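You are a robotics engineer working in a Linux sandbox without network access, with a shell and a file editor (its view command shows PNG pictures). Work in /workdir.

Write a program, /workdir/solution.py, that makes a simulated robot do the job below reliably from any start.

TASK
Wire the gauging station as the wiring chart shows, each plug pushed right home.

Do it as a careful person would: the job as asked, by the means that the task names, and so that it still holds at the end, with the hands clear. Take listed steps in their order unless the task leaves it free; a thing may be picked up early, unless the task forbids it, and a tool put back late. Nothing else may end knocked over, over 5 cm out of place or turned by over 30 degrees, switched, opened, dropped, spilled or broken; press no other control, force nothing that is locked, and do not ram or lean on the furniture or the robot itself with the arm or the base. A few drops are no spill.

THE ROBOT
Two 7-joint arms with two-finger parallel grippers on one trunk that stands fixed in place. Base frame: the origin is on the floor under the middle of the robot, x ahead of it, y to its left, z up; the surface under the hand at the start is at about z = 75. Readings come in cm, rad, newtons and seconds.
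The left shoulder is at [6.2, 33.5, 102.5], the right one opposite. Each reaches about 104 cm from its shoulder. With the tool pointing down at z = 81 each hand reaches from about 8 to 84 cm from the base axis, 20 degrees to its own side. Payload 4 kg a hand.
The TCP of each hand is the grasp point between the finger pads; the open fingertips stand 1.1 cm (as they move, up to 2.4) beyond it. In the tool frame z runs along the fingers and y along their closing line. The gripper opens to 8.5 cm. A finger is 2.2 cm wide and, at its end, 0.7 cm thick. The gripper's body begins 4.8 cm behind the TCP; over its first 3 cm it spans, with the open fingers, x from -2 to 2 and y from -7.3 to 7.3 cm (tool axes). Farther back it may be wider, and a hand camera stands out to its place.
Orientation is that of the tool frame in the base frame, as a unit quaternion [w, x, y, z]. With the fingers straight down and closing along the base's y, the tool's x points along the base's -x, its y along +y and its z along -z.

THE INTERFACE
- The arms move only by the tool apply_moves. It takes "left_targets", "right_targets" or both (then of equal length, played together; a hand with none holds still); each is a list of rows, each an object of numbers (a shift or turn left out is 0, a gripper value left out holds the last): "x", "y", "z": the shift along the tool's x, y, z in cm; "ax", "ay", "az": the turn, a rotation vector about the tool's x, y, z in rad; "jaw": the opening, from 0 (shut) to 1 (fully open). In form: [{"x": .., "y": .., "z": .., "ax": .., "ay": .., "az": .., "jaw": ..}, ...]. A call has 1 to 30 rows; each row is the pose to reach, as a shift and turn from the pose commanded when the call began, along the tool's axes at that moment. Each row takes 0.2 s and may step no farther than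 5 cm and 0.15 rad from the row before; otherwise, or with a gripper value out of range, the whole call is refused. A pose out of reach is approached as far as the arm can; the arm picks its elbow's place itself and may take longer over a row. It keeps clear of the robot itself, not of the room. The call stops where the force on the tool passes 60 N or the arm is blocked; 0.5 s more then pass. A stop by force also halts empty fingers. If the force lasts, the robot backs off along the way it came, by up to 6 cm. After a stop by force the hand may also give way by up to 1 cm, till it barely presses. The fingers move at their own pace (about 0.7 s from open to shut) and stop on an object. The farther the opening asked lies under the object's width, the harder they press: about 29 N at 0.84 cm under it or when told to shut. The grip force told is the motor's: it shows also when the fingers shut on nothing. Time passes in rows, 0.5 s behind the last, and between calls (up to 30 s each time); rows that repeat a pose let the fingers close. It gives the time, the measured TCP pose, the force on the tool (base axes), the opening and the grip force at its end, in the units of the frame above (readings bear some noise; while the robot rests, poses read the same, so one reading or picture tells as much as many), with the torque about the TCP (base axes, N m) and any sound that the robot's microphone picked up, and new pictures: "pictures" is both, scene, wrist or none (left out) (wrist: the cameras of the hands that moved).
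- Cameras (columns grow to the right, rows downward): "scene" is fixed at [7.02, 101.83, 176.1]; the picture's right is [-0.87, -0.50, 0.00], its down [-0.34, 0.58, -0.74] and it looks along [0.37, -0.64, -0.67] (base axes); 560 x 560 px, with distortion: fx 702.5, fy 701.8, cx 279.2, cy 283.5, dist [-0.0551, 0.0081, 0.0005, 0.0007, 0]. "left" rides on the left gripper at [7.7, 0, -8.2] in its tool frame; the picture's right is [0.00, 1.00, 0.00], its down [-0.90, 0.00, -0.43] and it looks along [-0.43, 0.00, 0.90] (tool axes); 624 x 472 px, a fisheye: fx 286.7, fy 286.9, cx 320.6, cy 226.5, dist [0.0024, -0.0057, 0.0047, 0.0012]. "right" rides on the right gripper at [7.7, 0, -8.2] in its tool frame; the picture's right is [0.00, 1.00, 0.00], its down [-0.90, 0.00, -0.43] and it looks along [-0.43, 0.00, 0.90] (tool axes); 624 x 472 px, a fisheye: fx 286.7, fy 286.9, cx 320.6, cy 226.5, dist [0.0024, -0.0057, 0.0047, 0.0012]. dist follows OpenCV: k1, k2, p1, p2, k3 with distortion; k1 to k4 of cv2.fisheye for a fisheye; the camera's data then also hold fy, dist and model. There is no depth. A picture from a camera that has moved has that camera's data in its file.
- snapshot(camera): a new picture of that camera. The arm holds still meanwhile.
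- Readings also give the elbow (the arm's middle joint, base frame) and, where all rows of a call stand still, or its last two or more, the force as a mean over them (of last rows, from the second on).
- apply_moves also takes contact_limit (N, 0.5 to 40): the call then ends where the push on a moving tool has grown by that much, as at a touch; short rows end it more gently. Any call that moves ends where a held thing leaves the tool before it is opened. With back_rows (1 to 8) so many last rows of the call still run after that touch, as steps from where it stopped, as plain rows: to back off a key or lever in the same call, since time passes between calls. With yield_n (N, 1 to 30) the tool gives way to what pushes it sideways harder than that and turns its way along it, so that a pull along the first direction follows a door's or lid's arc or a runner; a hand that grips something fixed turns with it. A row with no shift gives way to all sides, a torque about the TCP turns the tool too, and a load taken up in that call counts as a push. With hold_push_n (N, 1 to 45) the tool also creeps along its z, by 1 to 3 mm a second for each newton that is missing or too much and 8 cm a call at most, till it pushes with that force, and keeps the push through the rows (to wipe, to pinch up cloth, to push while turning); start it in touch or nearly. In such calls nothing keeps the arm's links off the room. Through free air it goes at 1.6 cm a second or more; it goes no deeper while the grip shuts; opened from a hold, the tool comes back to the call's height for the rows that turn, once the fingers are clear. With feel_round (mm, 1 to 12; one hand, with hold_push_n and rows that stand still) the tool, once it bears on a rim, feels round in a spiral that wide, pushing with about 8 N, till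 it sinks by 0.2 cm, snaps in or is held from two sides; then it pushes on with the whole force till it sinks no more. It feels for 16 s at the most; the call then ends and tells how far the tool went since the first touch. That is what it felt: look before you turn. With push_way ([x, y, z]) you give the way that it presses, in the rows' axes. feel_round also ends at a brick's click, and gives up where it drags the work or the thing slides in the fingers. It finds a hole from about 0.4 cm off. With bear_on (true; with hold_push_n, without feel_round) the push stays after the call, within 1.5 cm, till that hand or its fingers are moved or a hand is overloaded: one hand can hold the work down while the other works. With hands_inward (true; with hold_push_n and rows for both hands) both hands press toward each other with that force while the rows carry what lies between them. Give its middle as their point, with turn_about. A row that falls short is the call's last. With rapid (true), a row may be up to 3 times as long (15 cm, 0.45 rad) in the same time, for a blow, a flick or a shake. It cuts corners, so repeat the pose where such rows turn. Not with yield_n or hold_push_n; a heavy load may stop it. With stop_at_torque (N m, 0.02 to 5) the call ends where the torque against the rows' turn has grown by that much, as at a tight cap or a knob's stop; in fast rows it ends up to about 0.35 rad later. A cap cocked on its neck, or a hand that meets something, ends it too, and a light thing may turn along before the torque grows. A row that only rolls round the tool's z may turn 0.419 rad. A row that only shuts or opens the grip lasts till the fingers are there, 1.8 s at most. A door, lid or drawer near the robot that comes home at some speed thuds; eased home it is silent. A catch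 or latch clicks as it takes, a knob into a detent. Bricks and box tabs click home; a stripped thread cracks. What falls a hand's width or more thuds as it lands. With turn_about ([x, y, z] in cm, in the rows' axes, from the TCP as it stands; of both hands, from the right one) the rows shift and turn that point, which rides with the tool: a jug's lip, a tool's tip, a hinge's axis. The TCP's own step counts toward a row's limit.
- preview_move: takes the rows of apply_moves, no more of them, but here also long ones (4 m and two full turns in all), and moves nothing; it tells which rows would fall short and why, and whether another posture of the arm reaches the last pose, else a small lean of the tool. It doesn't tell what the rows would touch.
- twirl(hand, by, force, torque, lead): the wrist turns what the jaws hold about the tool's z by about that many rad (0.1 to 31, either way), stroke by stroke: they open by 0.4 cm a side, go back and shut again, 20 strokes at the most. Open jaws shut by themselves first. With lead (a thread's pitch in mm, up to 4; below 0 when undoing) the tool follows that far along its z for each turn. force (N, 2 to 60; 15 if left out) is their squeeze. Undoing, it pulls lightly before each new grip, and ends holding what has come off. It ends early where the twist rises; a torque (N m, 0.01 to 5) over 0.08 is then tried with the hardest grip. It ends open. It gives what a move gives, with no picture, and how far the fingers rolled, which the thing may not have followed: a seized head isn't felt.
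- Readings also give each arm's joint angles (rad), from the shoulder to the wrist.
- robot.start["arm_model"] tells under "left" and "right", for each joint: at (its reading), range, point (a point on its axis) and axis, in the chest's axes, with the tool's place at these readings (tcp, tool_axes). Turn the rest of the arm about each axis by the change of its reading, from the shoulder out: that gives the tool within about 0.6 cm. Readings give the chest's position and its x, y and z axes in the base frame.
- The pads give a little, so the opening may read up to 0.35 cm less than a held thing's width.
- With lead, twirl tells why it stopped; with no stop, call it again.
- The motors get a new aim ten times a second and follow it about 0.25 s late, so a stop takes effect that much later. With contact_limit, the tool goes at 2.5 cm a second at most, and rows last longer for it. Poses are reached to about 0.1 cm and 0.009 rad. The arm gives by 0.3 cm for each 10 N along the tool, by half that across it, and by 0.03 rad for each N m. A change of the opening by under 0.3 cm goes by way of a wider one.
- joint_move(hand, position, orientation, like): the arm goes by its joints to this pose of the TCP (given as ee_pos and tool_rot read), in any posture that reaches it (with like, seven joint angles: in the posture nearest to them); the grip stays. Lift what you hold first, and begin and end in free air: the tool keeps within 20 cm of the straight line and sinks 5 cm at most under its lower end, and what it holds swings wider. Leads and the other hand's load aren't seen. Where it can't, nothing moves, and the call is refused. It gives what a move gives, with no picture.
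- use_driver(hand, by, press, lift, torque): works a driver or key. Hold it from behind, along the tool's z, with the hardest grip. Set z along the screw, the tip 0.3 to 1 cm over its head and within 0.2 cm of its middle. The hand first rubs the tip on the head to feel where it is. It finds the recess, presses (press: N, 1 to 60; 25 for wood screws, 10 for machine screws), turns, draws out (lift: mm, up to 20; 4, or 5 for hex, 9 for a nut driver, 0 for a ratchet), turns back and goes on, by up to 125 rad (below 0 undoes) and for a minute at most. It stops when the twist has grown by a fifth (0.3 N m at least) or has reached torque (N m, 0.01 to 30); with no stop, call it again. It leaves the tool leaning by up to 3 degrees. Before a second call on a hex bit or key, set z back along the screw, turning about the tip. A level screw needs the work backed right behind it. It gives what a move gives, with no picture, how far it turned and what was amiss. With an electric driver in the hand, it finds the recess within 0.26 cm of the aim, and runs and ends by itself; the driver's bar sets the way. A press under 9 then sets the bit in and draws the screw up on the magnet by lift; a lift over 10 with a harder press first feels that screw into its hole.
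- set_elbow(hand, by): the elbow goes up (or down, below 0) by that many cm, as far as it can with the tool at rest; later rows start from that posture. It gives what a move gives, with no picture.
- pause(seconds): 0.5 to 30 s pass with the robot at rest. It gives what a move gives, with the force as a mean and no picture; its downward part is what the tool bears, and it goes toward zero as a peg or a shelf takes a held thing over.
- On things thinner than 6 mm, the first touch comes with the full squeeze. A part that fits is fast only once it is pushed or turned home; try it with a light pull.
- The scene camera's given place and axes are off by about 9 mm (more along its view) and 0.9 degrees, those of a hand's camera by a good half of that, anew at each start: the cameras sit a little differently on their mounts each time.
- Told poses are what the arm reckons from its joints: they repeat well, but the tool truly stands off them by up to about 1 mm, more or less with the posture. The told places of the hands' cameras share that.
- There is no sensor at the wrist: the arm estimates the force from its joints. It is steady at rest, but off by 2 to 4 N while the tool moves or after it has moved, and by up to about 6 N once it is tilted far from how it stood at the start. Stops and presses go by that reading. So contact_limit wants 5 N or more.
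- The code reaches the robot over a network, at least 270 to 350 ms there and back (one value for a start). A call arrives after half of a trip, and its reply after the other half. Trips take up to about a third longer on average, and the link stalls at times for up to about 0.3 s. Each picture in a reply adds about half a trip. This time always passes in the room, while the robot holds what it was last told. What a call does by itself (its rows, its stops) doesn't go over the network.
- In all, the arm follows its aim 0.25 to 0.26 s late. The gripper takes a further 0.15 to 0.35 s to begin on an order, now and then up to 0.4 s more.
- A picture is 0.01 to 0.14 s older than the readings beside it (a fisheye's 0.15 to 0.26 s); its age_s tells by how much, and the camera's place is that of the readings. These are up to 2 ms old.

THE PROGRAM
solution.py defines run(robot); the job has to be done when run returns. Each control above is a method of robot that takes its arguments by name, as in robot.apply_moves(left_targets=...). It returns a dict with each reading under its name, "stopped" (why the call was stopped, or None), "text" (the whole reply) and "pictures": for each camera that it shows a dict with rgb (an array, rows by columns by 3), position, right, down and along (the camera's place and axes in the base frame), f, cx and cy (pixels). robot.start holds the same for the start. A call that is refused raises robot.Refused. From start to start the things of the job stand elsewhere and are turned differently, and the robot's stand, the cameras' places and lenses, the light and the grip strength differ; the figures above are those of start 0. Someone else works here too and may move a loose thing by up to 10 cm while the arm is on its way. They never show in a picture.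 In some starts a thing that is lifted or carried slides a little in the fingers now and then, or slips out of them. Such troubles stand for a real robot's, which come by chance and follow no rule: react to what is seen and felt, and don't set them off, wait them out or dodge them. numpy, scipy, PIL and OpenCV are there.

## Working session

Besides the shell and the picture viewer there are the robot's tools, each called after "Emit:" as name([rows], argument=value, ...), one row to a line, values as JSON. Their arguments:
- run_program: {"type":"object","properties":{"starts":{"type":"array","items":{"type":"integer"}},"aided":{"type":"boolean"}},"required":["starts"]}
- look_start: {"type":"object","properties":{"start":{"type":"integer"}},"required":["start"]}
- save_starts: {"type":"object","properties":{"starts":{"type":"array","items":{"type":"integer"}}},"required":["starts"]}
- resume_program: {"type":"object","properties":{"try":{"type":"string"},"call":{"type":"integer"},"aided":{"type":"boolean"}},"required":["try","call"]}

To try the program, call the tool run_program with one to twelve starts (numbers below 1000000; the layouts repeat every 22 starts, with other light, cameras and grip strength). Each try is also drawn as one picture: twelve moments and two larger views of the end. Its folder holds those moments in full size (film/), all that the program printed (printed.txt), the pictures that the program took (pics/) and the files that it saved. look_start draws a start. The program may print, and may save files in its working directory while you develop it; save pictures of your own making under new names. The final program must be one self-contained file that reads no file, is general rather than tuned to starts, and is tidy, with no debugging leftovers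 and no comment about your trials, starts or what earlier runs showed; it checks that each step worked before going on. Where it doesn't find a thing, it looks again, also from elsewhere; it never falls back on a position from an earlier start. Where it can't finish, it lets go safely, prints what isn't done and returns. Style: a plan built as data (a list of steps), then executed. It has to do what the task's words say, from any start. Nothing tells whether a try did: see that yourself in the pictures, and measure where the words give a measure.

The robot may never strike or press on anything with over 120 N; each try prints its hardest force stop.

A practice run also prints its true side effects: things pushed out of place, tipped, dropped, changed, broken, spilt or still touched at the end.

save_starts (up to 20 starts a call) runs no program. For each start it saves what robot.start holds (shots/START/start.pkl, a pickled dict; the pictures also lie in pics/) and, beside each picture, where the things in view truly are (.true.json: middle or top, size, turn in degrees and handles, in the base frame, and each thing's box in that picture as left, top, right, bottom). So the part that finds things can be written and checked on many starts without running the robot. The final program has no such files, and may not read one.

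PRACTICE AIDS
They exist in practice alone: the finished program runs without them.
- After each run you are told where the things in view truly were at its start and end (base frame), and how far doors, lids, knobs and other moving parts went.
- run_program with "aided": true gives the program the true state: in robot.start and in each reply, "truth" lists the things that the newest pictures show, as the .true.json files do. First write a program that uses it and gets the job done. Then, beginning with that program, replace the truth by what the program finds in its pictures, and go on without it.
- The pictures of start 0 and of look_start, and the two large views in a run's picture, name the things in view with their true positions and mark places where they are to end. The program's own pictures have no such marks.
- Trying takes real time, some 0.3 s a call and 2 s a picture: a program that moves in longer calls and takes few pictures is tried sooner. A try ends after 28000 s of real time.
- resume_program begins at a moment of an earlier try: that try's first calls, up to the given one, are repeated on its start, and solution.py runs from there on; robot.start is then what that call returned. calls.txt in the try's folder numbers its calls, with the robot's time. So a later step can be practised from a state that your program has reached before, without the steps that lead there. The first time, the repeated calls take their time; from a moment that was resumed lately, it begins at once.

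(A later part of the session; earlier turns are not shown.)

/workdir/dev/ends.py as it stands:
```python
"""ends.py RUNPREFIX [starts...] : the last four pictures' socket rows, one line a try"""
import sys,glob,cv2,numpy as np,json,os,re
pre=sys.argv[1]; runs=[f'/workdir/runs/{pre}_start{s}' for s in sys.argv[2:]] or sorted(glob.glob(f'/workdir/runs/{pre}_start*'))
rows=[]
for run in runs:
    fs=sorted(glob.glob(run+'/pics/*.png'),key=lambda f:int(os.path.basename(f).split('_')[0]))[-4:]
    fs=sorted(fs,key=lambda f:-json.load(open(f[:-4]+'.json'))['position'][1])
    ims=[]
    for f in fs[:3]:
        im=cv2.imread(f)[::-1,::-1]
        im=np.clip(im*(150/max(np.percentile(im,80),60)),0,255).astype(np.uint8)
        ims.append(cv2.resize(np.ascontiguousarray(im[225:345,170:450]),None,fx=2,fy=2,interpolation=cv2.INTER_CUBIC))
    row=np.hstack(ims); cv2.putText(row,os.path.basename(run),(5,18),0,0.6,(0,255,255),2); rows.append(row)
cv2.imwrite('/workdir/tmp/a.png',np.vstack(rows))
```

View /workdir/tmp/a.png

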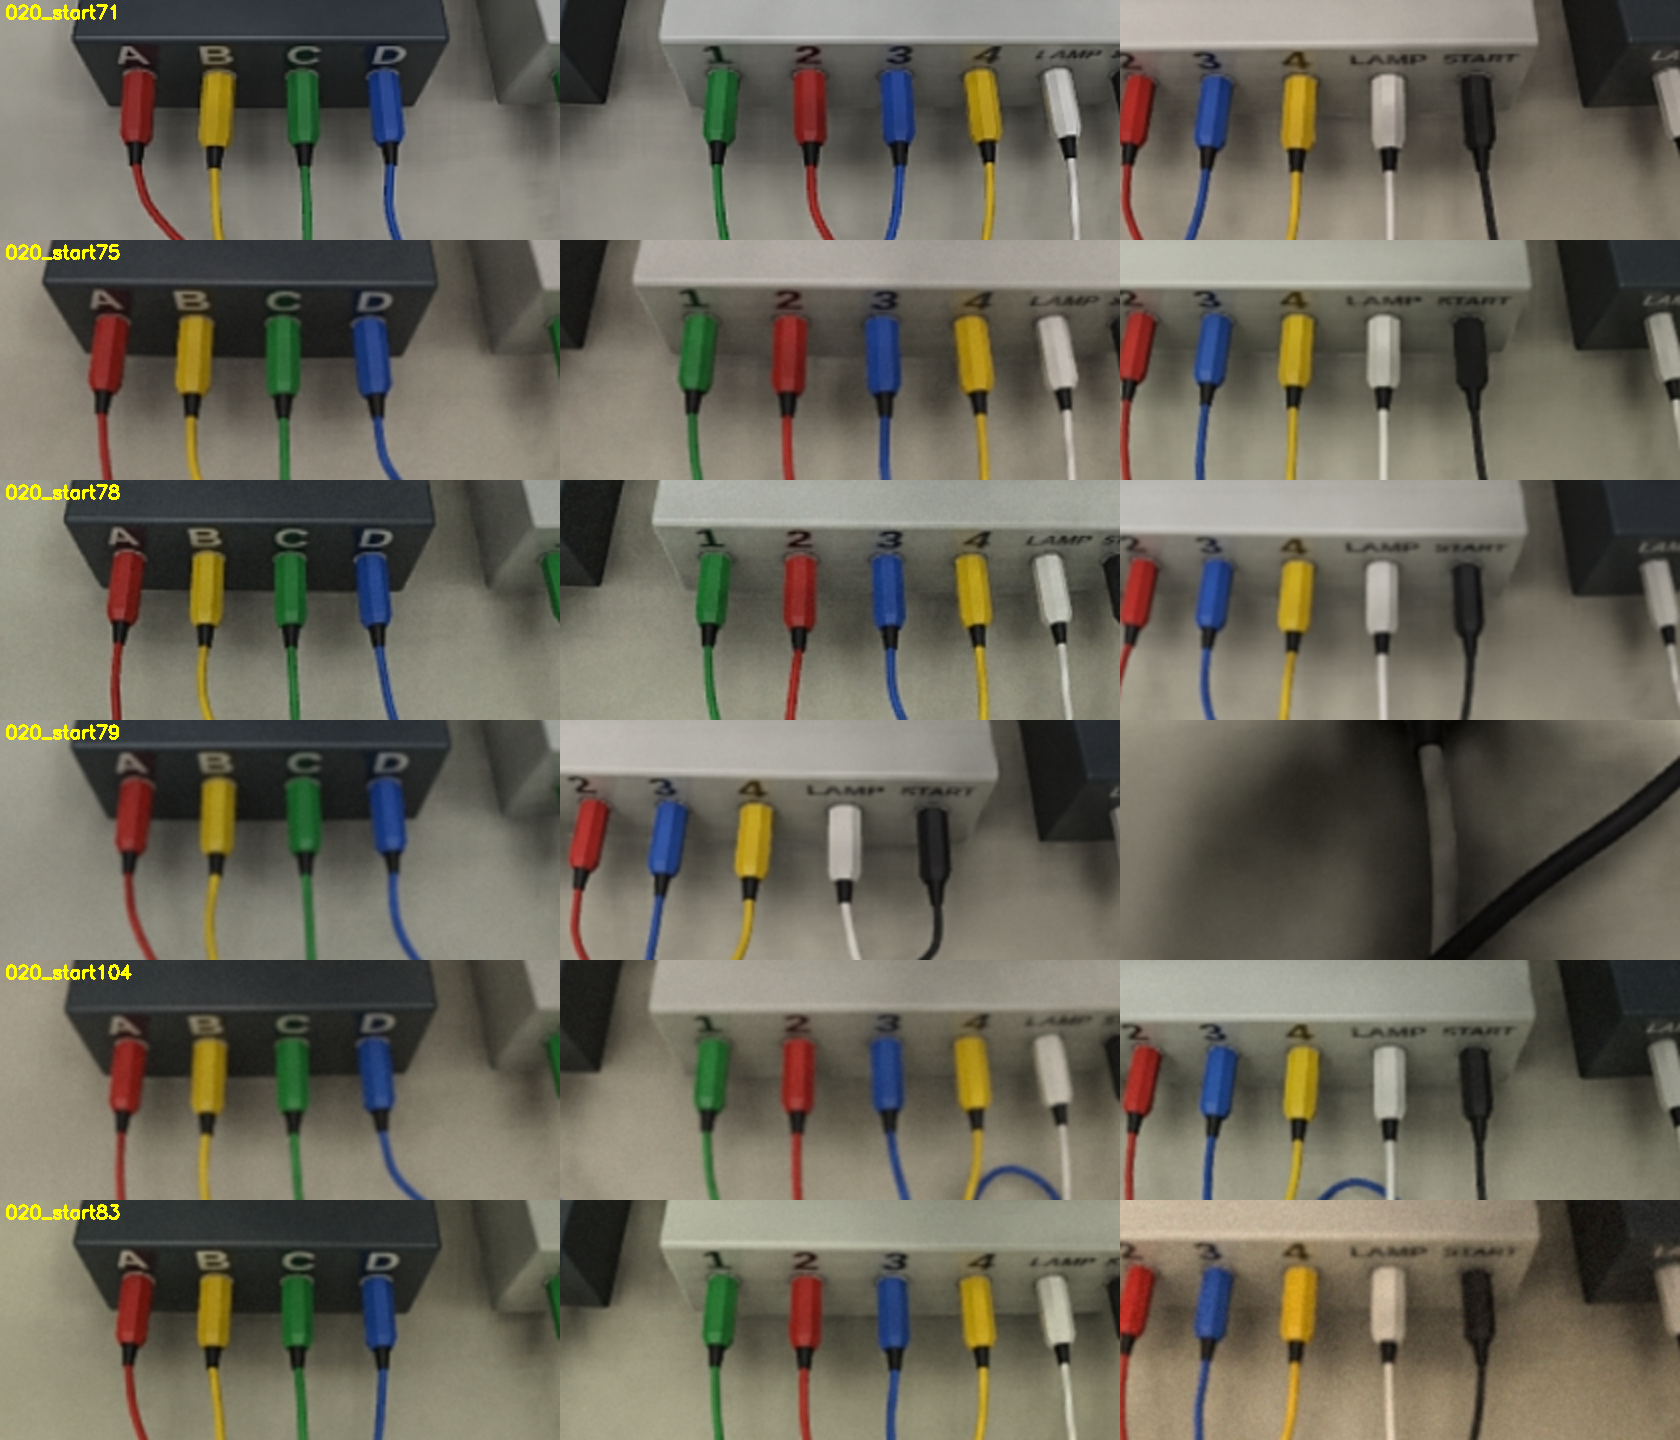

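```bash
cd /workdir && python dev/ends.py 020 86 87 89 95 98 85
```

```text
(no output)
```

View /workdir/tmp/a.png

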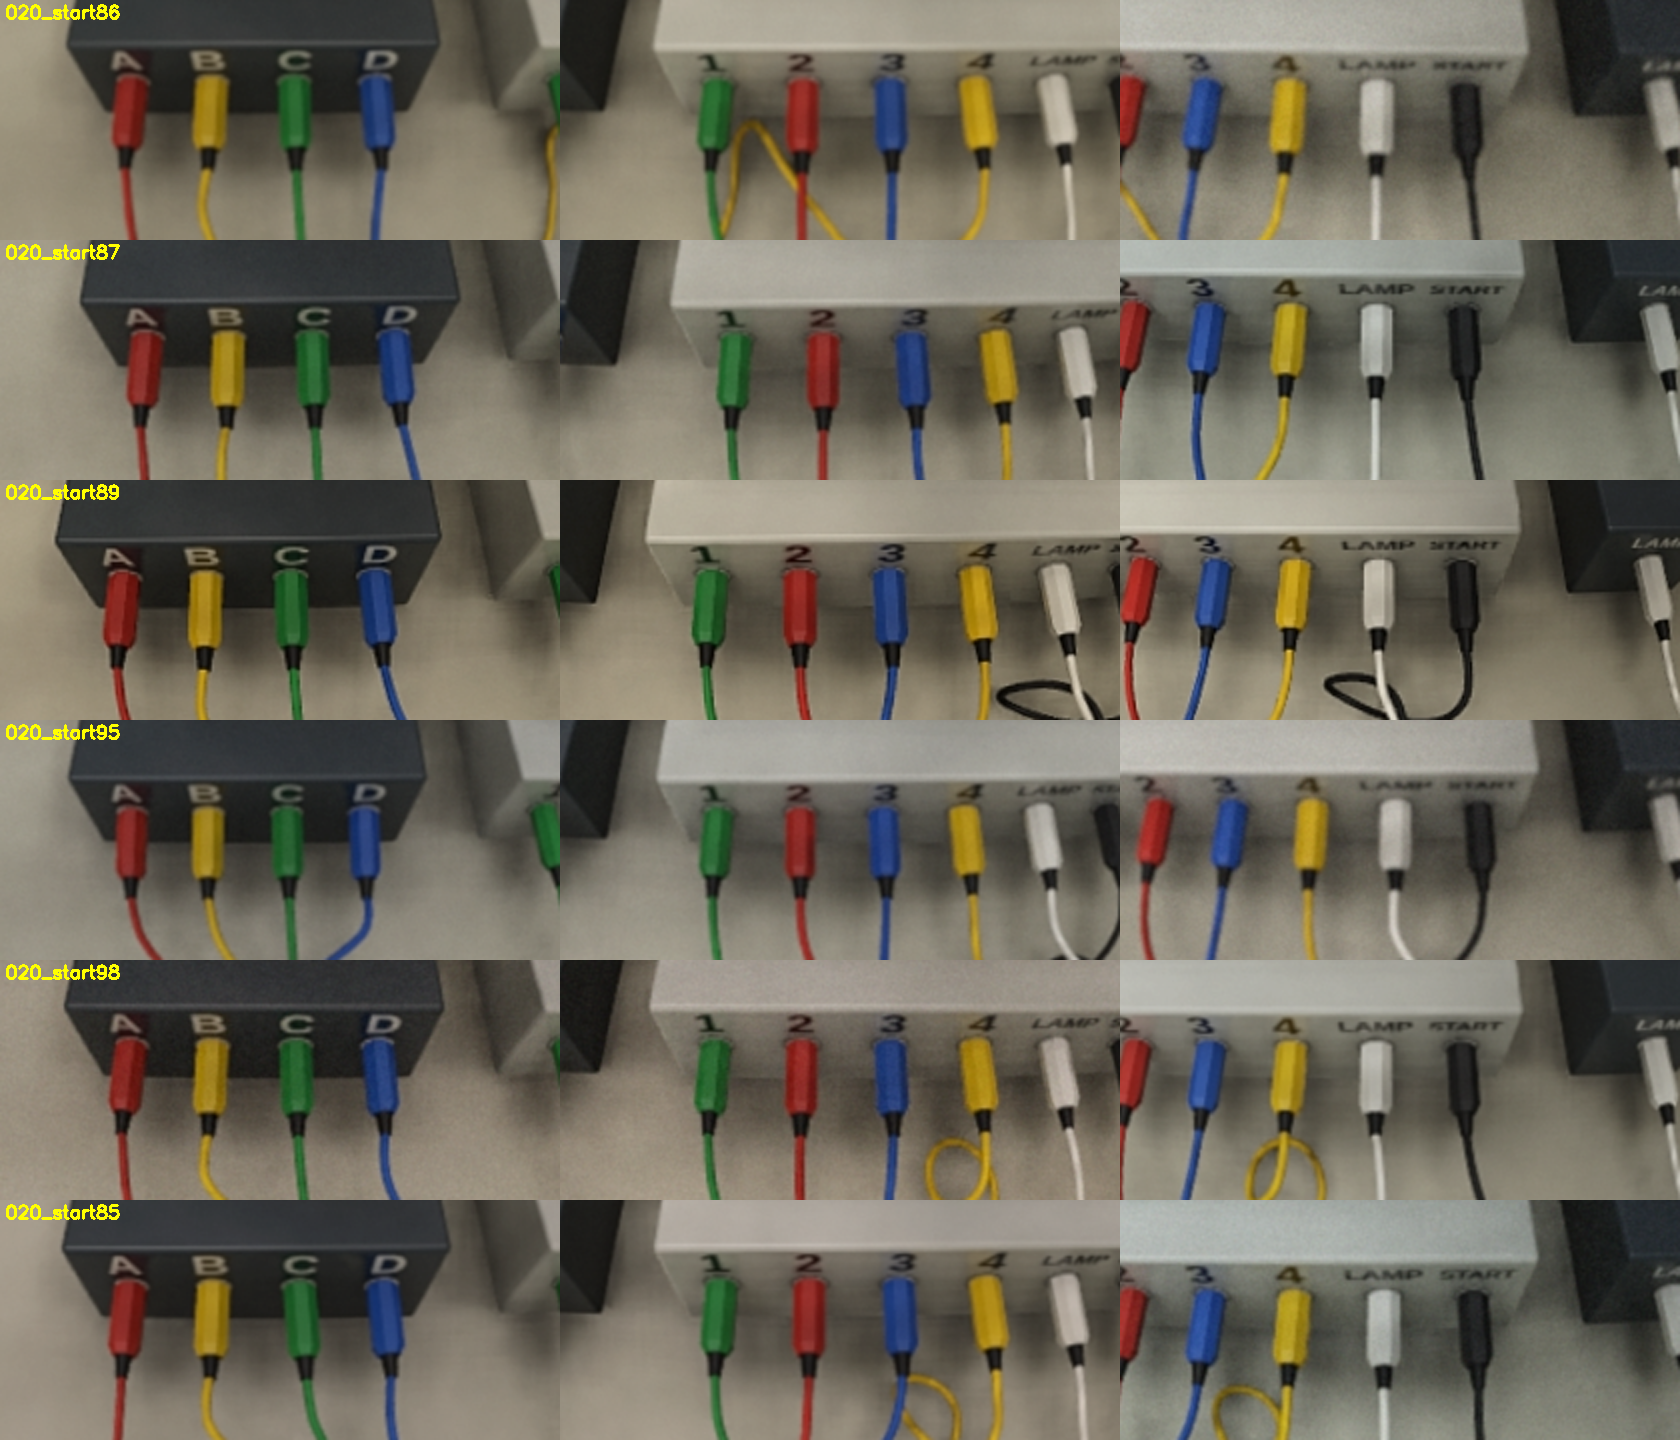

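Emit:
run_program(starts=[91,96,99,102,103,106,92,93,97,100,101,105], aided=false)

```text
start 91: the program ran to its end; ended at 1093 s after 392 calls; force stops 0; side effects: none; picture: runs/021_start91/film.png
truly, at the start (base frame, cm): green lead middle [40.9, 5.0, 75.2]; green plug middle [39.8, 32.4, 75.7], turned -37.0 degrees; green plug middle [42.1, -22.5, 75.7], turned -64.0 degrees; white lead middle [49.3, -3.6, 75.2]; white plug middle [49.0, 24.1, 75.7], turned -108.0 degrees; white plug middle [49.6, -31.3, 75.7], turned -42.0 degrees; red lead middle [50.1, 22.7, 75.2]; red plug middle [48.0, 50.1, 75.7], turned -31.0 degrees; red plug middle [51.9, -4.7, 75.7], turned -16.0 degrees; blue lead middle [53.8, 9.3, 75.2]; blue plug middle [55.1, 36.8, 75.7], turned -105.0 degrees; blue plug middle [52.5, -18.1, 75.7], turned -74.0 degrees; black lead middle [68.0, 23.0, 75.2]; black plug middle [68.5, 50.7, 75.7], turned -63.0 degrees; black plug middle [67.3, -4.7, 75.7], turned -101.0 degrees; yellow lead middle [58.9, 0.5, 75.2]
truly, at the end (base frame, cm): green lead middle [55.7, 24.5, 76.8]; green plug middle [69.8, 32.6, 79.0], turned -157.0 degrees; green plug middle [69.8, 19.0, 79.0], turned -87.0 degrees; white lead middle [55.7, -4.6, 76.7]; white plug middle [70.0, 3.0, 79.0], turned 149.0 degrees; white plug middle [70.0, -11.0, 79.0], turned 86.0 degrees; red lead middle [56.6, 27.2, 76.6]; red plug middle [69.8, 40.2, 79.0], turned -108.0 degrees; red plug middle [69.8, 15.0, 79.0], turned -66.0 degrees; blue lead middle [57.9, 14.5, 76.8]; blue plug middle [69.8, 28.8, 79.0], turned -89.0 degrees; blue plug middle [69.7, 10.9, 79.0], turned -84.0 degrees; black lead middle [58.2, -13.7, 76.6]; black plug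 middle [70.0, -1.0, 79.0], turned 90.0 degrees; black plug middle [70.0, -22.0, 79.1], turned 13.0 degrees; yellow lead middle [58.1, 19.5, 76.6]
[50.  7. 91.] is out of the right arm's reach
the black plug for unit start lies among wired leads
Done: every plug is home.

start 96: the program ran to its end; ended at 1199 s after 426 calls; force stops 0; side effects: none; picture: runs/021_start96/film.png
truly, at the start (base frame, cm): green lead middle [42.2, -5.7, 75.2]; green plug middle [42.0, 21.8, 75.7], turned -39.0 degrees; green plug middle [42.4, -33.2, 75.7], turned -66.0 degrees; white lead middle [46.9, -23.2, 75.2]; white plug middle [49.4, 4.4, 75.7], turned -114.0 degrees; white plug middle [44.5, -50.8, 75.7], turned -47.0 degrees; red lead middle [60.2, 1.8, 75.2]; red plug middle [54.1, 28.6, 75.7], turned 13.0 degrees; red plug middle [65.1, -25.2, 75.7], turned -176.0 degrees; blue lead middle [52.8, -23.0, 75.2]; blue plug middle [55.8, 4.3, 75.7], turned -110.0 degrees; blue plug middle [49.8, -50.4, 75.7], turned -74.0 degrees; black lead middle [60.5, -3.0, 75.5]; black plug middle [62.1, 23.9, 75.7], turned 11.0 degrees; black plug middle [57.8, -30.3, 75.7], turned 177.0 degrees; yellow lead middle [65.8, -15.6, 75.2]
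truly, at the end (base frame, cm): green lead middle [56.0, 3.8, 76.7]; green plug middle [69.7, 12.6, 79.0], turned -115.0 degrees; green plug middle [69.7, -1.0, 79.1], turned 42.0 degrees; white lead middle [55.7, -24.6, 76.8]; white plug middle [70.0, -17.0, 79.0], turned -149.0 degrees; white plug middle [70.0, -31.0, 79.0], turned 88.0 degrees; red lead middle [60.2, 1.7, 77.1]; red plug middle [69.7, 20.1, 79.0], turned -88.0 degrees; red plug middle [69.7, -5.1, 79.1], turned 26.0 degrees; blue lead middle [56.5, -2.9, 76.8]; blue plug middle [69.8, 8.8, 79.0], turned 92.0 degrees; blue plug middle [69.8, -9.0, 79.0], turned 11.0 degrees; black lead middle [56.0, -32.3, 76.6]; black plug middle [70.0, -21.0, 79.0], turned 113.0 degrees; black plug middle [70.0, -42.0, 79.0], turned 132.0 degrees; yellow lead middle [63.0, -2.0, 76.5]
the fingers did not get the blue plug alone
Done: every plug is home.

start 99: the program ran to its end; ended at 1147 s after 406 calls; force stops 0; side effects: none; picture: runs/021_start99/film.png
truly, at the start (base frame, cm): green lead middle [35.4, -1.3, 75.2]; green plug middle [36.2, 26.1, 75.7], turned -41.0 degrees; green plug middle [34.7, -28.8, 75.7], turned -68.0 degrees; white lead middle [44.8, -14.5, 75.3]; white plug middle [41.1, 12.7, 75.7], turned -87.0 degrees; white plug middle [49.5, -41.7, 75.7], turned 0.0 degrees; red lead middle [44.3, 2.2, 75.2]; red plug middle [44.1, 29.6, 75.7], turned -105.0 degrees; red plug middle [44.2, -25.2, 75.7], turned -31.0 degrees; blue lead middle [48.4, -3.6, 75.2]; blue plug middle [48.0, 23.9, 75.7], turned -101.0 degrees; blue plug middle [48.7, -31.0, 75.7], turned -65.0 degrees; black lead middle [61.5, 2.9, 75.2]; black plug middle [61.5, 30.6, 75.7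], turned -62.0 degrees; black plug middle [61.4, -24.8, 75.7], turned -99.0 degrees; yellow lead middle [58.6, -13.0, 75.2]
truly, at the end (base frame, cm): green lead middle [51.3, 12.7, 76.8]; green plug middle [64.7, 22.6, 79.1], turned 165.0 degrees; green plug middle [64.8, 9.0, 79.0], turned 63.0 degrees; white lead middle [50.7, -14.6, 76.9]; white plug middle [65.0, -7.0, 79.0], turned -91.0 degrees; white plug middle [65.0, -21.0, 79.0], turned 67.0 degrees; red lead middle [52.4, 14.5, 76.5]; red plug middle [64.7, 30.1, 79.0], turned -61.0 degrees; red plug middle [64.8, 5.0, 79.0], turned 78.0 degrees; blue lead middle [53.8, 3.4, 77.3]; blue plug middle [64.7, 18.8, 79.0], turned -89.0 degrees; blue plug middle [64.7, 0.9, 79.0], turned 66.0 degrees; black lead middle [51.0, -22.6, 76.8]; black plug middle [65.0, -11.0, 79.0], turned -90.0 degrees; black plug middle [65.0, -32.0, 79.0], turned 133.0 degrees; yellow lead middle [53.5, 8.8, 76.9]
the white plug is not where it can be taken
the white plug is not where it can be taken
the white plug is not where it can be taken
the white plug is not where it can be taken
Done: every plug is home.

start 102: the program ran to its end; ended at 888 s after 310 calls; force stops 0; side effects: none; picture: runs/021_start102/film.png
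truly, at the start (base frame, cm): green lead middle [43.9, -1.6, 75.4]; green plug middle [47.2, 25.6, 75.7], turned -157.0 degrees; green plug middle [41.3, -28.7, 75.7], turned -87.0 degrees; white lead middle [43.8, -11.0, 75.4]; white plug middle [47.2, 16.3, 75.7], turned -16.0 degrees; white plug middle [39.3, -38.0, 75.7], turned -158.0 degrees; red lead middle [51.6, 3.5, 75.2]; red plug middle [52.6, 30.9, 75.7], turned -45.0 degrees; red plug middle [50.7, -24.0, 75.7], turned -46.0 degrees; blue lead middle [54.3, -10.7, 75.2]; blue plug middle [56.6, 16.7, 75.7], turned -107.0 degrees; blue plug middle [52.0, -38.1, 75.7], turned -19.0 degrees; black lead middle [60.0, -2.4, 75.2]; black plug middle [61.2, 25.2, 75.7], turned -69.0 degrees; black plug middle [54.1, -29.0, 75.7], turned -25.0 degrees; yellow lead middle [61.7, -11.2, 75.2]
truly, at the end (base frame, cm): green lead middle [56.2, 6.7, 77.3]; green plug middle [69.8, 17.5, 79.0], turned -88.0 degrees; green plug middle [69.7, 4.0, 79.1], turned 52.0 degrees; white lead middle [55.6, -19.5, 76.9]; white plug middle [70.0, -12.0, 79.0], turned 90.0 degrees; white plug middle [70.0, -26.0, 79.0], turned 90.0 degrees; red lead middle [56.9, 10.4, 76.7]; red plug middle [69.8, 25.2, 79.0], turned -91.0 degrees; red plug middle [69.7, 0.0, 79.0], turned 43.0 degrees; blue lead middle [55.8, 6.5, 76.8]; blue plug middle [69.7, 13.8, 79.0], turned -91.0 degrees; blue plug middle [69.8, -4.0, 79.0], turned 98.0 degrees; black lead middle [56.0, -27.3, 76.6]; black plug middle [70.0, -16.0, 79.0], turned -104.0 degrees; black plug middle [70.0, -37.0, 79.0], turned -94.0 degrees; yellow lead middle [57.8, 4.4, 77.0]
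Done: every plug is home.

start 103: the program ran to its end; ended at 955 s after 332 calls; force stops 0; side effects: none; picture: runs/021_start103/film.png
truly, at the start (base frame, cm): green lead middle [32.6, -4.5, 75.4]; green plug middle [33.0, 22.6, 75.7], turned -1.0 degrees; green plug middle [33.9, -31.4, 75.7], turned 174.0 degrees; white lead middle [32.9, -7.1, 75.3]; white plug middle [37.7, 20.2, 75.8], turned -99.0 degrees; white plug middle [29.1, -34.5, 75.7], turned -45.0 degrees; red lead middle [38.4, 5.3, 75.2]; red plug middle [35.1, 32.6, 75.7], turned -49.0 degrees; red plug middle [41.8, -21.9, 75.7], turned -34.0 degrees; blue lead middle [57.2, -5.1, 75.2]; blue plug middle [56.5, 22.4, 75.7], turned -154.0 degrees; blue plug middle [57.9, -32.5, 75.7], turned -63.0 degrees; black lead middle [53.6, 14.4, 75.3]; black plug middle [57.9, 41.8, 75.7], turned -40.0 degrees; black plug middle [48.4, -12.7, 75.7], turned -105.0 degrees; yellow lead middle [50.9, -0.5, 75.2]
truly, at the end (base frame, cm): green lead middle [45.5, 16.4, 76.8]; green plug middle [59.7, 22.6, 79.1], turned -159.0 degrees; green plug middle [59.7, 9.0, 79.0], turned -88.0 degrees; white lead middle [45.6, -14.6, 77.3]; white plug middle [60.0, -7.0, 79.0], turned -114.0 degrees; white plug middle [60.0, -21.0, 79.0], turned -88.0 degrees; red lead middle [47.9, 13.4, 76.6]; red plug middle [59.7, 30.1, 79.0], turned -86.0 degrees; red plug middle [59.7, 4.9, 79.0], turned 62.0 degrees; blue lead middle [49.9, 4.0, 77.2]; blue plug middle [59.8, 18.8, 79.0], turned -86.0 degrees; blue plug middle [59.8, 1.0, 79.1], turned 55.0 degrees; black lead middle [46.0, -22.6, 76.6]; black plug middle [60.0, -11.0, 79.0], turned -94.0 degrees; black plug middle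 [60.0, -32.0, 79.0], turned -179.0 degrees; yellow lead middle [50.6, 8.6, 76.7]
Done: every plug is home.

start 106: the program ran to its end; ended at 934 s after 337 calls; force stops 0; side effects: none; picture: runs/021_start106/film.png
truly, at the start (base frame, cm): green lead middle [44.1, 3.6, 75.2]; green plug middle [46.3, 31.0, 75.7], turned -44.0 degrees; green plug middle [41.9, -23.8, 75.7], turned -71.0 degrees; white lead middle [45.6, -12.8, 75.2]; white plug middle [47.2, 14.9, 75.7], turned -112.0 degrees; white plug middle [44.0, -40.4, 75.7], turned -46.0 degrees; red lead middle [53.2, -3.5, 75.2]; red plug middle [55.8, 23.9, 75.7], turned -37.0 degrees; red plug middle [50.6, -30.8, 75.7], turned -48.0 degrees; blue lead middle [63.2, -25.1, 75.2]; blue plug middle [68.4, 1.8, 75.7], turned -97.0 degrees; blue plug middle [58.1, -52.1, 75.7], turned -118.0 degrees; black lead middle [60.6, 3.6, 75.3]; black plug middle [62.3, 31.3, 75.7], turned -141.0 degrees; black plug middle [58.6, -24.0, 75.8], turned -97.0 degrees; yellow lead middle [59.6, -13.4, 75.5]
truly, at the end (base frame, cm): green lead middle [55.6, 4.3, 76.9]; green plug middle [69.7, 12.6, 79.1], turned -171.0 degrees; green plug middle [69.7, -1.0, 79.0], turned 47.0 degrees; white lead middle [55.7, -24.8, 76.9]; white plug middle [70.0, -17.0, 79.0], turned -141.0 degrees; white plug middle [70.0, -31.0, 79.0], turned -88.0 degrees; red lead middle [56.7, 6.2, 76.7]; red plug middle [69.7, 20.2, 79.1], turned -91.0 degrees; red plug middle [69.7, -5.0, 79.0], turned 48.0 degrees; blue lead middle [58.7, -6.2, 77.4]; blue plug middle [69.7, 8.8, 79.0], turned -90.0 degrees; blue plug middle [69.7, -9.0, 79.1], turned -154.0 degrees; black lead middle [56.0,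 -32.3, 76.6]; black plug middle [70.0, -21.0, 79.0], turned -95.0 degrees; black plug middle [70.0, -42.0, 79.0], turned -95.0 degrees; yellow lead middle [58.1, -1.1, 77.1]
Done: every plug is home.

start 92: the program ran to its end; ended at 1072 s after 370 calls; force stops 0; side effects: none; picture: runs/021_start92/film.png
truly, at the start (base frame, cm): green lead middle [31.6, 1.9, 75.2]; green plug middle [33.9, 29.2, 75.7], turned -44.0 degrees; green plug middle [29.3, -25.5, 75.7], turned -71.0 degrees; white lead middle [33.4, -10.3, 75.2]; white plug middle [36.6, 17.2, 75.7], turned -115.0 degrees; white plug middle [30.2, -37.8, 75.7], turned -49.0 degrees; red lead middle [38.3, -7.9, 75.2]; red plug middle [41.3, 19.4, 75.7], turned -51.0 degrees; red plug middle [35.3, -35.2, 75.7], turned -54.0 degrees; blue lead middle [46.2, -15.3, 75.2]; blue plug middle [46.1, 12.2, 75.7], turned -103.0 degrees; blue plug middle [46.3, -42.8, 75.7], turned -67.0 degrees; black lead middle [52.9, -0.7, 75.2]; black plug middle [47.7, 26.5, 75.7], turned -48.0 degrees; black plug middle [58.1, -27.9, 75.7], turned -135.0 degrees; yellow lead middle [57.8, -18.8, 75.2]
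truly, at the end (base frame, cm): green lead middle [45.8, 9.2, 76.9]; green plug middle [59.8, 17.6, 79.1], turned 162.0 degrees; green plug middle [59.8, 4.0, 79.1], turned -1.0 degrees; white lead middle [45.7, -19.6, 76.8]; white plug middle [60.0, -12.0, 79.0], turned 151.0 degrees; white plug middle [60.0, -26.0, 79.0], turned -90.0 degrees; red lead middle [46.5, 11.7, 76.7]; red plug middle [59.8, 25.2, 79.0], turned -91.0 degrees; red plug middle [59.8, 0.0, 79.0], turned 74.0 degrees; blue lead middle [45.9, 2.8, 77.5]; blue plug middle [59.8, 13.8, 79.0], turned 89.0 degrees; blue plug middle [59.8, -4.0, 79.0], turned -61.0 degrees; black lead middle [46.0, -27.4, 76.6]; black plug middle [60.0, -16.0, 79.0], turned -136.0 degrees; black plug middle [60.0, -37.0, 79.0], turned -113.0 degrees; yellow lead middle [52.8, 3.3, 76.4]
[43.  9. 91.] is out of the left arm's reach
Done: every plug is home.

start 93: the program ran to its end; ended at 1048 s after 367 calls; force stops 0; side effects: none; picture: runs/021_start93/film.png
truly, at the start (base frame, cm): green lead middle [33.8, -0.1, 75.2]; green plug middle [36.3, 27.3, 75.7], turned 136.0 degrees; green plug middle [29.9, -27.2, 75.7], turned -15.0 degrees; white lead middle [34.0, -13.4, 75.2]; white plug middle [36.7, 14.1, 75.7], turned -74.0 degrees; white plug middle [31.1, -41.0, 75.7], turned -57.0 degrees; red lead middle [50.2, -1.7, 75.2]; red plug middle [45.2, 25.2, 75.7], turned -122.0 degrees; red plug middle [55.1, -28.6, 75.7], turned -22.0 degrees; blue lead middle [58.2, -15.9, 75.2]; blue plug middle [57.9, 11.6, 75.7], turned -103.0 degrees; blue plug middle [58.5, -43.3, 75.7], turned -67.0 degrees; black lead middle [48.5, -13.2, 75.2]; black plug middle [48.0,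 13.9, 75.7], turned -103.0 degrees; black plug middle [48.2, -40.7, 75.7], turned -142.0 degrees; yellow lead middle [46.7, -7.3, 75.3]
truly, at the end (base frame, cm): green lead middle [45.6, 10.1, 76.9]; green plug middle [59.7, 17.6, 79.1], turned 173.0 degrees; green plug middle [59.8, 4.0, 79.0], turned 35.0 degrees; white lead middle [45.7, -19.7, 76.8]; white plug middle [60.0, -12.0, 79.0], turned 160.0 degrees; white plug middle [60.0, -26.0, 79.0], turned -89.0 degrees; red lead middle [50.2, 6.2, 77.5]; red plug middle [59.7, 25.1, 79.0], turned -87.0 degrees; red plug middle [59.8, 0.0, 79.0], turned -1.0 degrees; blue lead middle [50.6, 0.8, 77.1]; blue plug middle [59.8, 13.8, 79.0], turned 91.0 degrees; blue plug middle [59.8, -4.0, 79.1], turned 18.0 degrees; black lead middle [46.0, -27.3, 76.5]; black plug middle [60.0, -16.0, 79.0], turned 162.0 degrees; black plug middle [60.0, -37.0, 79.0], turned 90.0 degrees; yellow lead middle [47.3, 5.4, 77.2]
Done: every plug is home.

start 97: the program ran to its end; ended at 975 s after 342 calls; force stops 0; side effects: none; picture: runs/021_start97/film.png
truly, at the start (base frame, cm): green lead middle [34.3, 7.4, 75.2]; green plug middle [34.7, 34.9, 75.7], turned -40.0 degrees; green plug middle [33.0, -20.0, 75.7], turned -22.0 degrees; white lead middle [35.5, -6.9, 75.2]; white plug middle [37.2, 20.8, 75.7], turned -111.0 degrees; white plug middle [33.8, -34.5, 75.7], turned -53.0 degrees; red lead middle [40.6, 3.2, 75.2]; red plug middle [38.1, 30.5, 75.7], turned -39.0 degrees; red plug middle [43.0, -24.2, 75.7], turned -43.0 degrees; blue lead middle [53.8, -23.2, 75.2]; blue plug middle [55.2, 4.2, 75.7], turned -44.0 degrees; blue plug middle [52.4, -50.7, 75.7], turned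 -73.0 degrees; black lead middle [49.0, 6.7, 75.3]; black plug middle [42.7, 33.6, 75.7], turned -61.0 degrees; black plug middle [55.5, -20.1, 75.7], turned -81.0 degrees; yellow lead middle [50.8, -6.5, 75.3]
truly, at the end (base frame, cm): green lead middle [45.6, 10.0, 76.9]; green plug middle [59.7, 17.6, 79.1], turned -124.0 degrees; green plug middle [59.8, 4.0, 79.0], turned 71.0 degrees; white lead middle [45.7, -19.6, 76.8]; white plug middle [60.0, -12.0, 79.0], turned -156.0 degrees; white plug middle [60.0, -26.0, 79.0], turned -83.0 degrees; red lead middle [46.7, 11.2, 76.6]; red plug middle [59.7, 25.2, 79.1], turned -91.0 degrees; red plug middle [59.8, 0.0, 79.0], turned 50.0 degrees; blue lead middle [50.2, -0.7, 77.2]; blue plug middle [59.7, 13.8, 79.0], turned 91.0 degrees; blue plug middle [59.8, -4.0, 79.0], turned -9.0 degrees; black lead middle [46.0, -27.3, 76.6]; black plug middle [60.0, -16.0, 79.0], turned -59.0 degrees; black plug middle [60.0, -37.0, 79.0], turned -109.0 degrees; yellow lead middle [48.1, 4.2, 77.3]
Done: every plug is home.

start 100: the program ran to its end; ended at 966 s after 336 calls; force stops 0; side effects: none; picture: runs/021_start100/film.png
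truly, at the start (base frame, cm): green lead middle [35.3, 4.4, 75.2]; green plug middle [37.3, 31.8, 75.7], turned -43.0 degrees; green plug middle [33.4, -23.0, 75.7], turned -70.0 degrees; white lead middle [44.8, 4.5, 75.2]; white plug middle [43.5, 31.9, 75.7], turned -90.0 degrees; white plug middle [46.6, -22.9, 75.7], turned -141.0 degrees; red lead middle [41.2, 14.1, 75.7]; red plug middle [41.0, 41.5, 75.7], turned -3.0 degrees; red plug middle [45.9, -12.7, 76.0], turned -162.0 degrees; blue lead middle [51.8, -0.3, 75.2]; blue plug middle [51.9, 27.2, 75.7], turned -104.0 degrees; blue plug middle [51.7, -27.8, 75.7], turned -68.0 degrees; black lead middle [58.0, 25.4, 75.2]; black plug middle [62.2, 52.8, 75.7], turned -71.0 degrees; black plug middle [53.6, -1.9, 75.7], turned -108.0 degrees; yellow lead middle [61.2, 3.2, 75.2]
truly, at the end (base frame, cm): green lead middle [50.7, 23.8, 77.0]; green plug middle [64.7, 32.6, 79.1], turned -126.0 degrees; green plug middle [64.7, 19.0, 79.1], turned -80.0 degrees; white lead middle [50.8, -5.8, 76.8]; white plug middle [65.0, 3.0, 79.0], turned -158.0 degrees; white plug middle [65.0, -11.0, 79.0], turned -34.0 degrees; red lead middle [51.4, 27.1, 77.0]; red plug middle [64.7, 40.2, 79.1], turned 55.0 degrees; red plug middle [64.7, 15.0, 79.0], turned -91.0 degrees; blue lead middle [52.9, 15.3, 78.5]; blue plug middle [64.7, 28.8, 79.0], turned 90.0 degrees; blue plug middle [64.7, 11.0, 79.1], turned 37.0 degrees; black lead middle [51.7, -8.1, 76.9]; black plug middle [65.0, -1.0, 79.0], turned -83.0 degrees; black plug middle [65.0, -22.0, 79.0], turned 150.0 degrees; yellow lead middle [55.4, 17.5, 77.3]
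Done: every plug is home.

start 101: the program ran to its end; ended at 1291 s after 467 calls; force stops 0; side effects: none; picture: runs/021_start101/film.png
truly, at the start (base frame, cm): green lead middle [43.0, 6.6, 75.2]; green plug middle [47.2, 33.8, 75.7], turned -48.0 degrees; green plug middle [38.7, -20.5, 75.7], turned -75.0 degrees; white lead middle [48.6, -11.0, 75.2]; white plug middle [47.8, 16.7, 75.7], turned -107.0 degrees; white plug middle [49.5, -38.6, 75.7], turned -41.0 degrees; red lead middle [62.2, 8.6, 75.3]; red plug middle [56.8, 35.5, 75.7], turned -159.0 degrees; red plug middle [67.7, -18.2, 75.7], turned 0.0 degrees; blue lead middle [61.8, -20.7, 75.3]; blue plug middle [67.5, 6.1, 75.7], turned -177.0 degrees; blue plug middle [56.3, -47.5, 75.7], turned -23.0 degrees; black lead middle [62.4, -5.1, 75.4]; black plug middle [67.3, 22.2, 75.7], turned -8.0 degrees; black plug middle [57.5, -32.4, 75.7], turned 175.0 degrees; yellow lead middle [59.4, -12.6, 75.4]
truly, at the end (base frame, cm): green lead middle [55.6, 10.0, 76.9]; green plug middle [69.7, 17.6, 79.1], turned -164.0 degrees; green plug middle [69.7, 4.0, 79.1], turned 70.0 degrees; white lead middle [55.9, -21.0, 76.9]; white plug middle [70.0, -12.0, 79.0], turned -141.0 degrees; white plug middle [70.0, -26.0, 79.0], turned 89.0 degrees; red lead middle [59.3, 8.5, 76.9]; red plug middle [69.7, 25.2, 79.1], turned -87.0 degrees; red plug middle [69.7, 0.0, 79.1], turned 23.0 degrees; blue lead middle [57.6, 3.6, 76.9]; blue plug middle [69.8, 13.8, 78.9], turned 91.0 degrees; blue plug middle [69.8, -4.0, 79.0], turned 73.0 degrees; black lead middle [56.5, -23.4, 77.0]; black plug middle [70.0, -16.0, 79.0], turned -90.0 degrees; black plug middle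 [70.0, -37.0, 79.0], turned -91.0 degrees; yellow lead middle [57.3, 6.2, 76.8]
the blue plug is not where it can be taken
the blue plug lies where the fingers cannot get at it
the white plug did not snap into signal lamp
the white plug did not snap into signal lamp
Done: every plug is home.

start 105: the program ran to its end; ended at 887 s after 326 calls; force stops 0; side effects: none; picture: runs/021_start105/film.png
truly, at the start (base frame, cm): green lead middle [42.6, 14.1, 75.3]; green plug middle [46.0, 41.3, 75.7], turned -165.0 degrees; green plug middle [39.2, -13.1, 75.7], turned -24.0 degrees; white lead middle [41.5, -6.5, 75.2]; white plug middle [36.3, 20.6, 75.7], turned -136.0 degrees; white plug middle [46.8, -33.7, 75.7], turned -17.0 degrees; red lead middle [48.9, 6.4, 75.2]; red plug middle [50.5, 33.8, 75.7], turned -83.0 degrees; red plug middle [47.4, -21.1, 75.7], turned -52.0 degrees; blue lead middle [53.9, -12.9, 75.3]; blue plug middle [48.3, 14.1, 75.8], turned -75.0 degrees; blue plug middle [59.1, -39.9, 75.7], turned 4.0 degrees; black lead middle [58.5, 10.9, 75.2]; black plug middle [61.8, 38.2, 75.7], turned -52.0 degrees; black plug middle [56.5, -16.6, 75.7], turned -39.0 degrees; yellow lead middle [55.1, 1.6, 75.3]
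truly, at the end (base frame, cm): green lead middle [51.3, 17.2, 78.2]; green plug middle [64.7, 27.6, 79.1], turned -90.0 degrees; green plug middle [64.7, 14.0, 79.1], turned 3.0 degrees; white lead middle [53.1, -15.3, 76.8]; white plug middle [65.0, -2.0, 79.0], turned -90.0 degrees; white plug middle [65.0, -16.0, 79.0], turned 81.0 degrees; red lead middle [52.4, 18.7, 77.5]; red plug middle [64.7, 35.2, 79.1], turned -89.0 degrees; red plug middle [64.7, 10.0, 79.1], turned -9.0 degrees; blue lead middle [51.3, 16.1, 77.6]; blue plug middle [64.7, 23.8, 79.1], turned -63.0 degrees; blue plug middle [64.7, 6.0, 79.0], turned 48.0 degrees; black lead middle [56.0, -10.3, 76.5]; black plug middle [65.0, -6.0, 79.0], turned -79.0 degrees; black plug middle [65.0, -27.0, 79.0], turned 104.0 degrees; yellow lead middle [52.0, 17.1, 76.9]
the white plug is not where it can be taken
Done: every plug is home.
```

```bash
cd /workdir && cmp solution.py tmp/sol_final_a.py && cmp solution.py runs/021_start91/solution.py && echo same && python dev/ends.py 021 91 96 99 102 103 106 && cp tmp/a.png tmp/ends21_a.png && python dev/ends.py 021 92 93 97 100 101 105 && cp tmp/a.png tmp/ends21_b.png; for d in runs/021_*; do echo "== $d"; cat $d/printed.txt; done
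```

```text
same
== runs/021_start100
Done: every plug is home.
== runs/021_start101
the blue plug is not where it can be taken
the blue plug lies where the fingers cannot get at it
the white plug did not snap into signal lamp
the white plug did not snap into signal lamp
Done: every plug is home.
== runs/021_start102
Done: every plug is home.
== runs/021_start103
Done: every plug is home.
== runs/021_start105
the white plug is not where it can be taken
Done: every plug is home.
== runs/021_start106
Done: every plug is home.
== runs/021_start91
[50.  7. 91.] is out of the right arm's reach
the black plug for unit start lies among wired leads
Done: every plug is home.
== runs/021_start92
[43.  9. 91.] is out of the left arm's reach
Done: every plug is home.
== runs/021_start93
Done: every plug is home.
== runs/021_start96
the fingers did not get the blue plug alone
Done: every plug is home.
== runs/021_start97
Done: every plug is home.
== runs/021_start99
the white plug is not where it can be taken
the white plug is not where it can be taken
the white plug is not where it can be taken
the white plug is not where it can be taken
Done: every plug is home.
```

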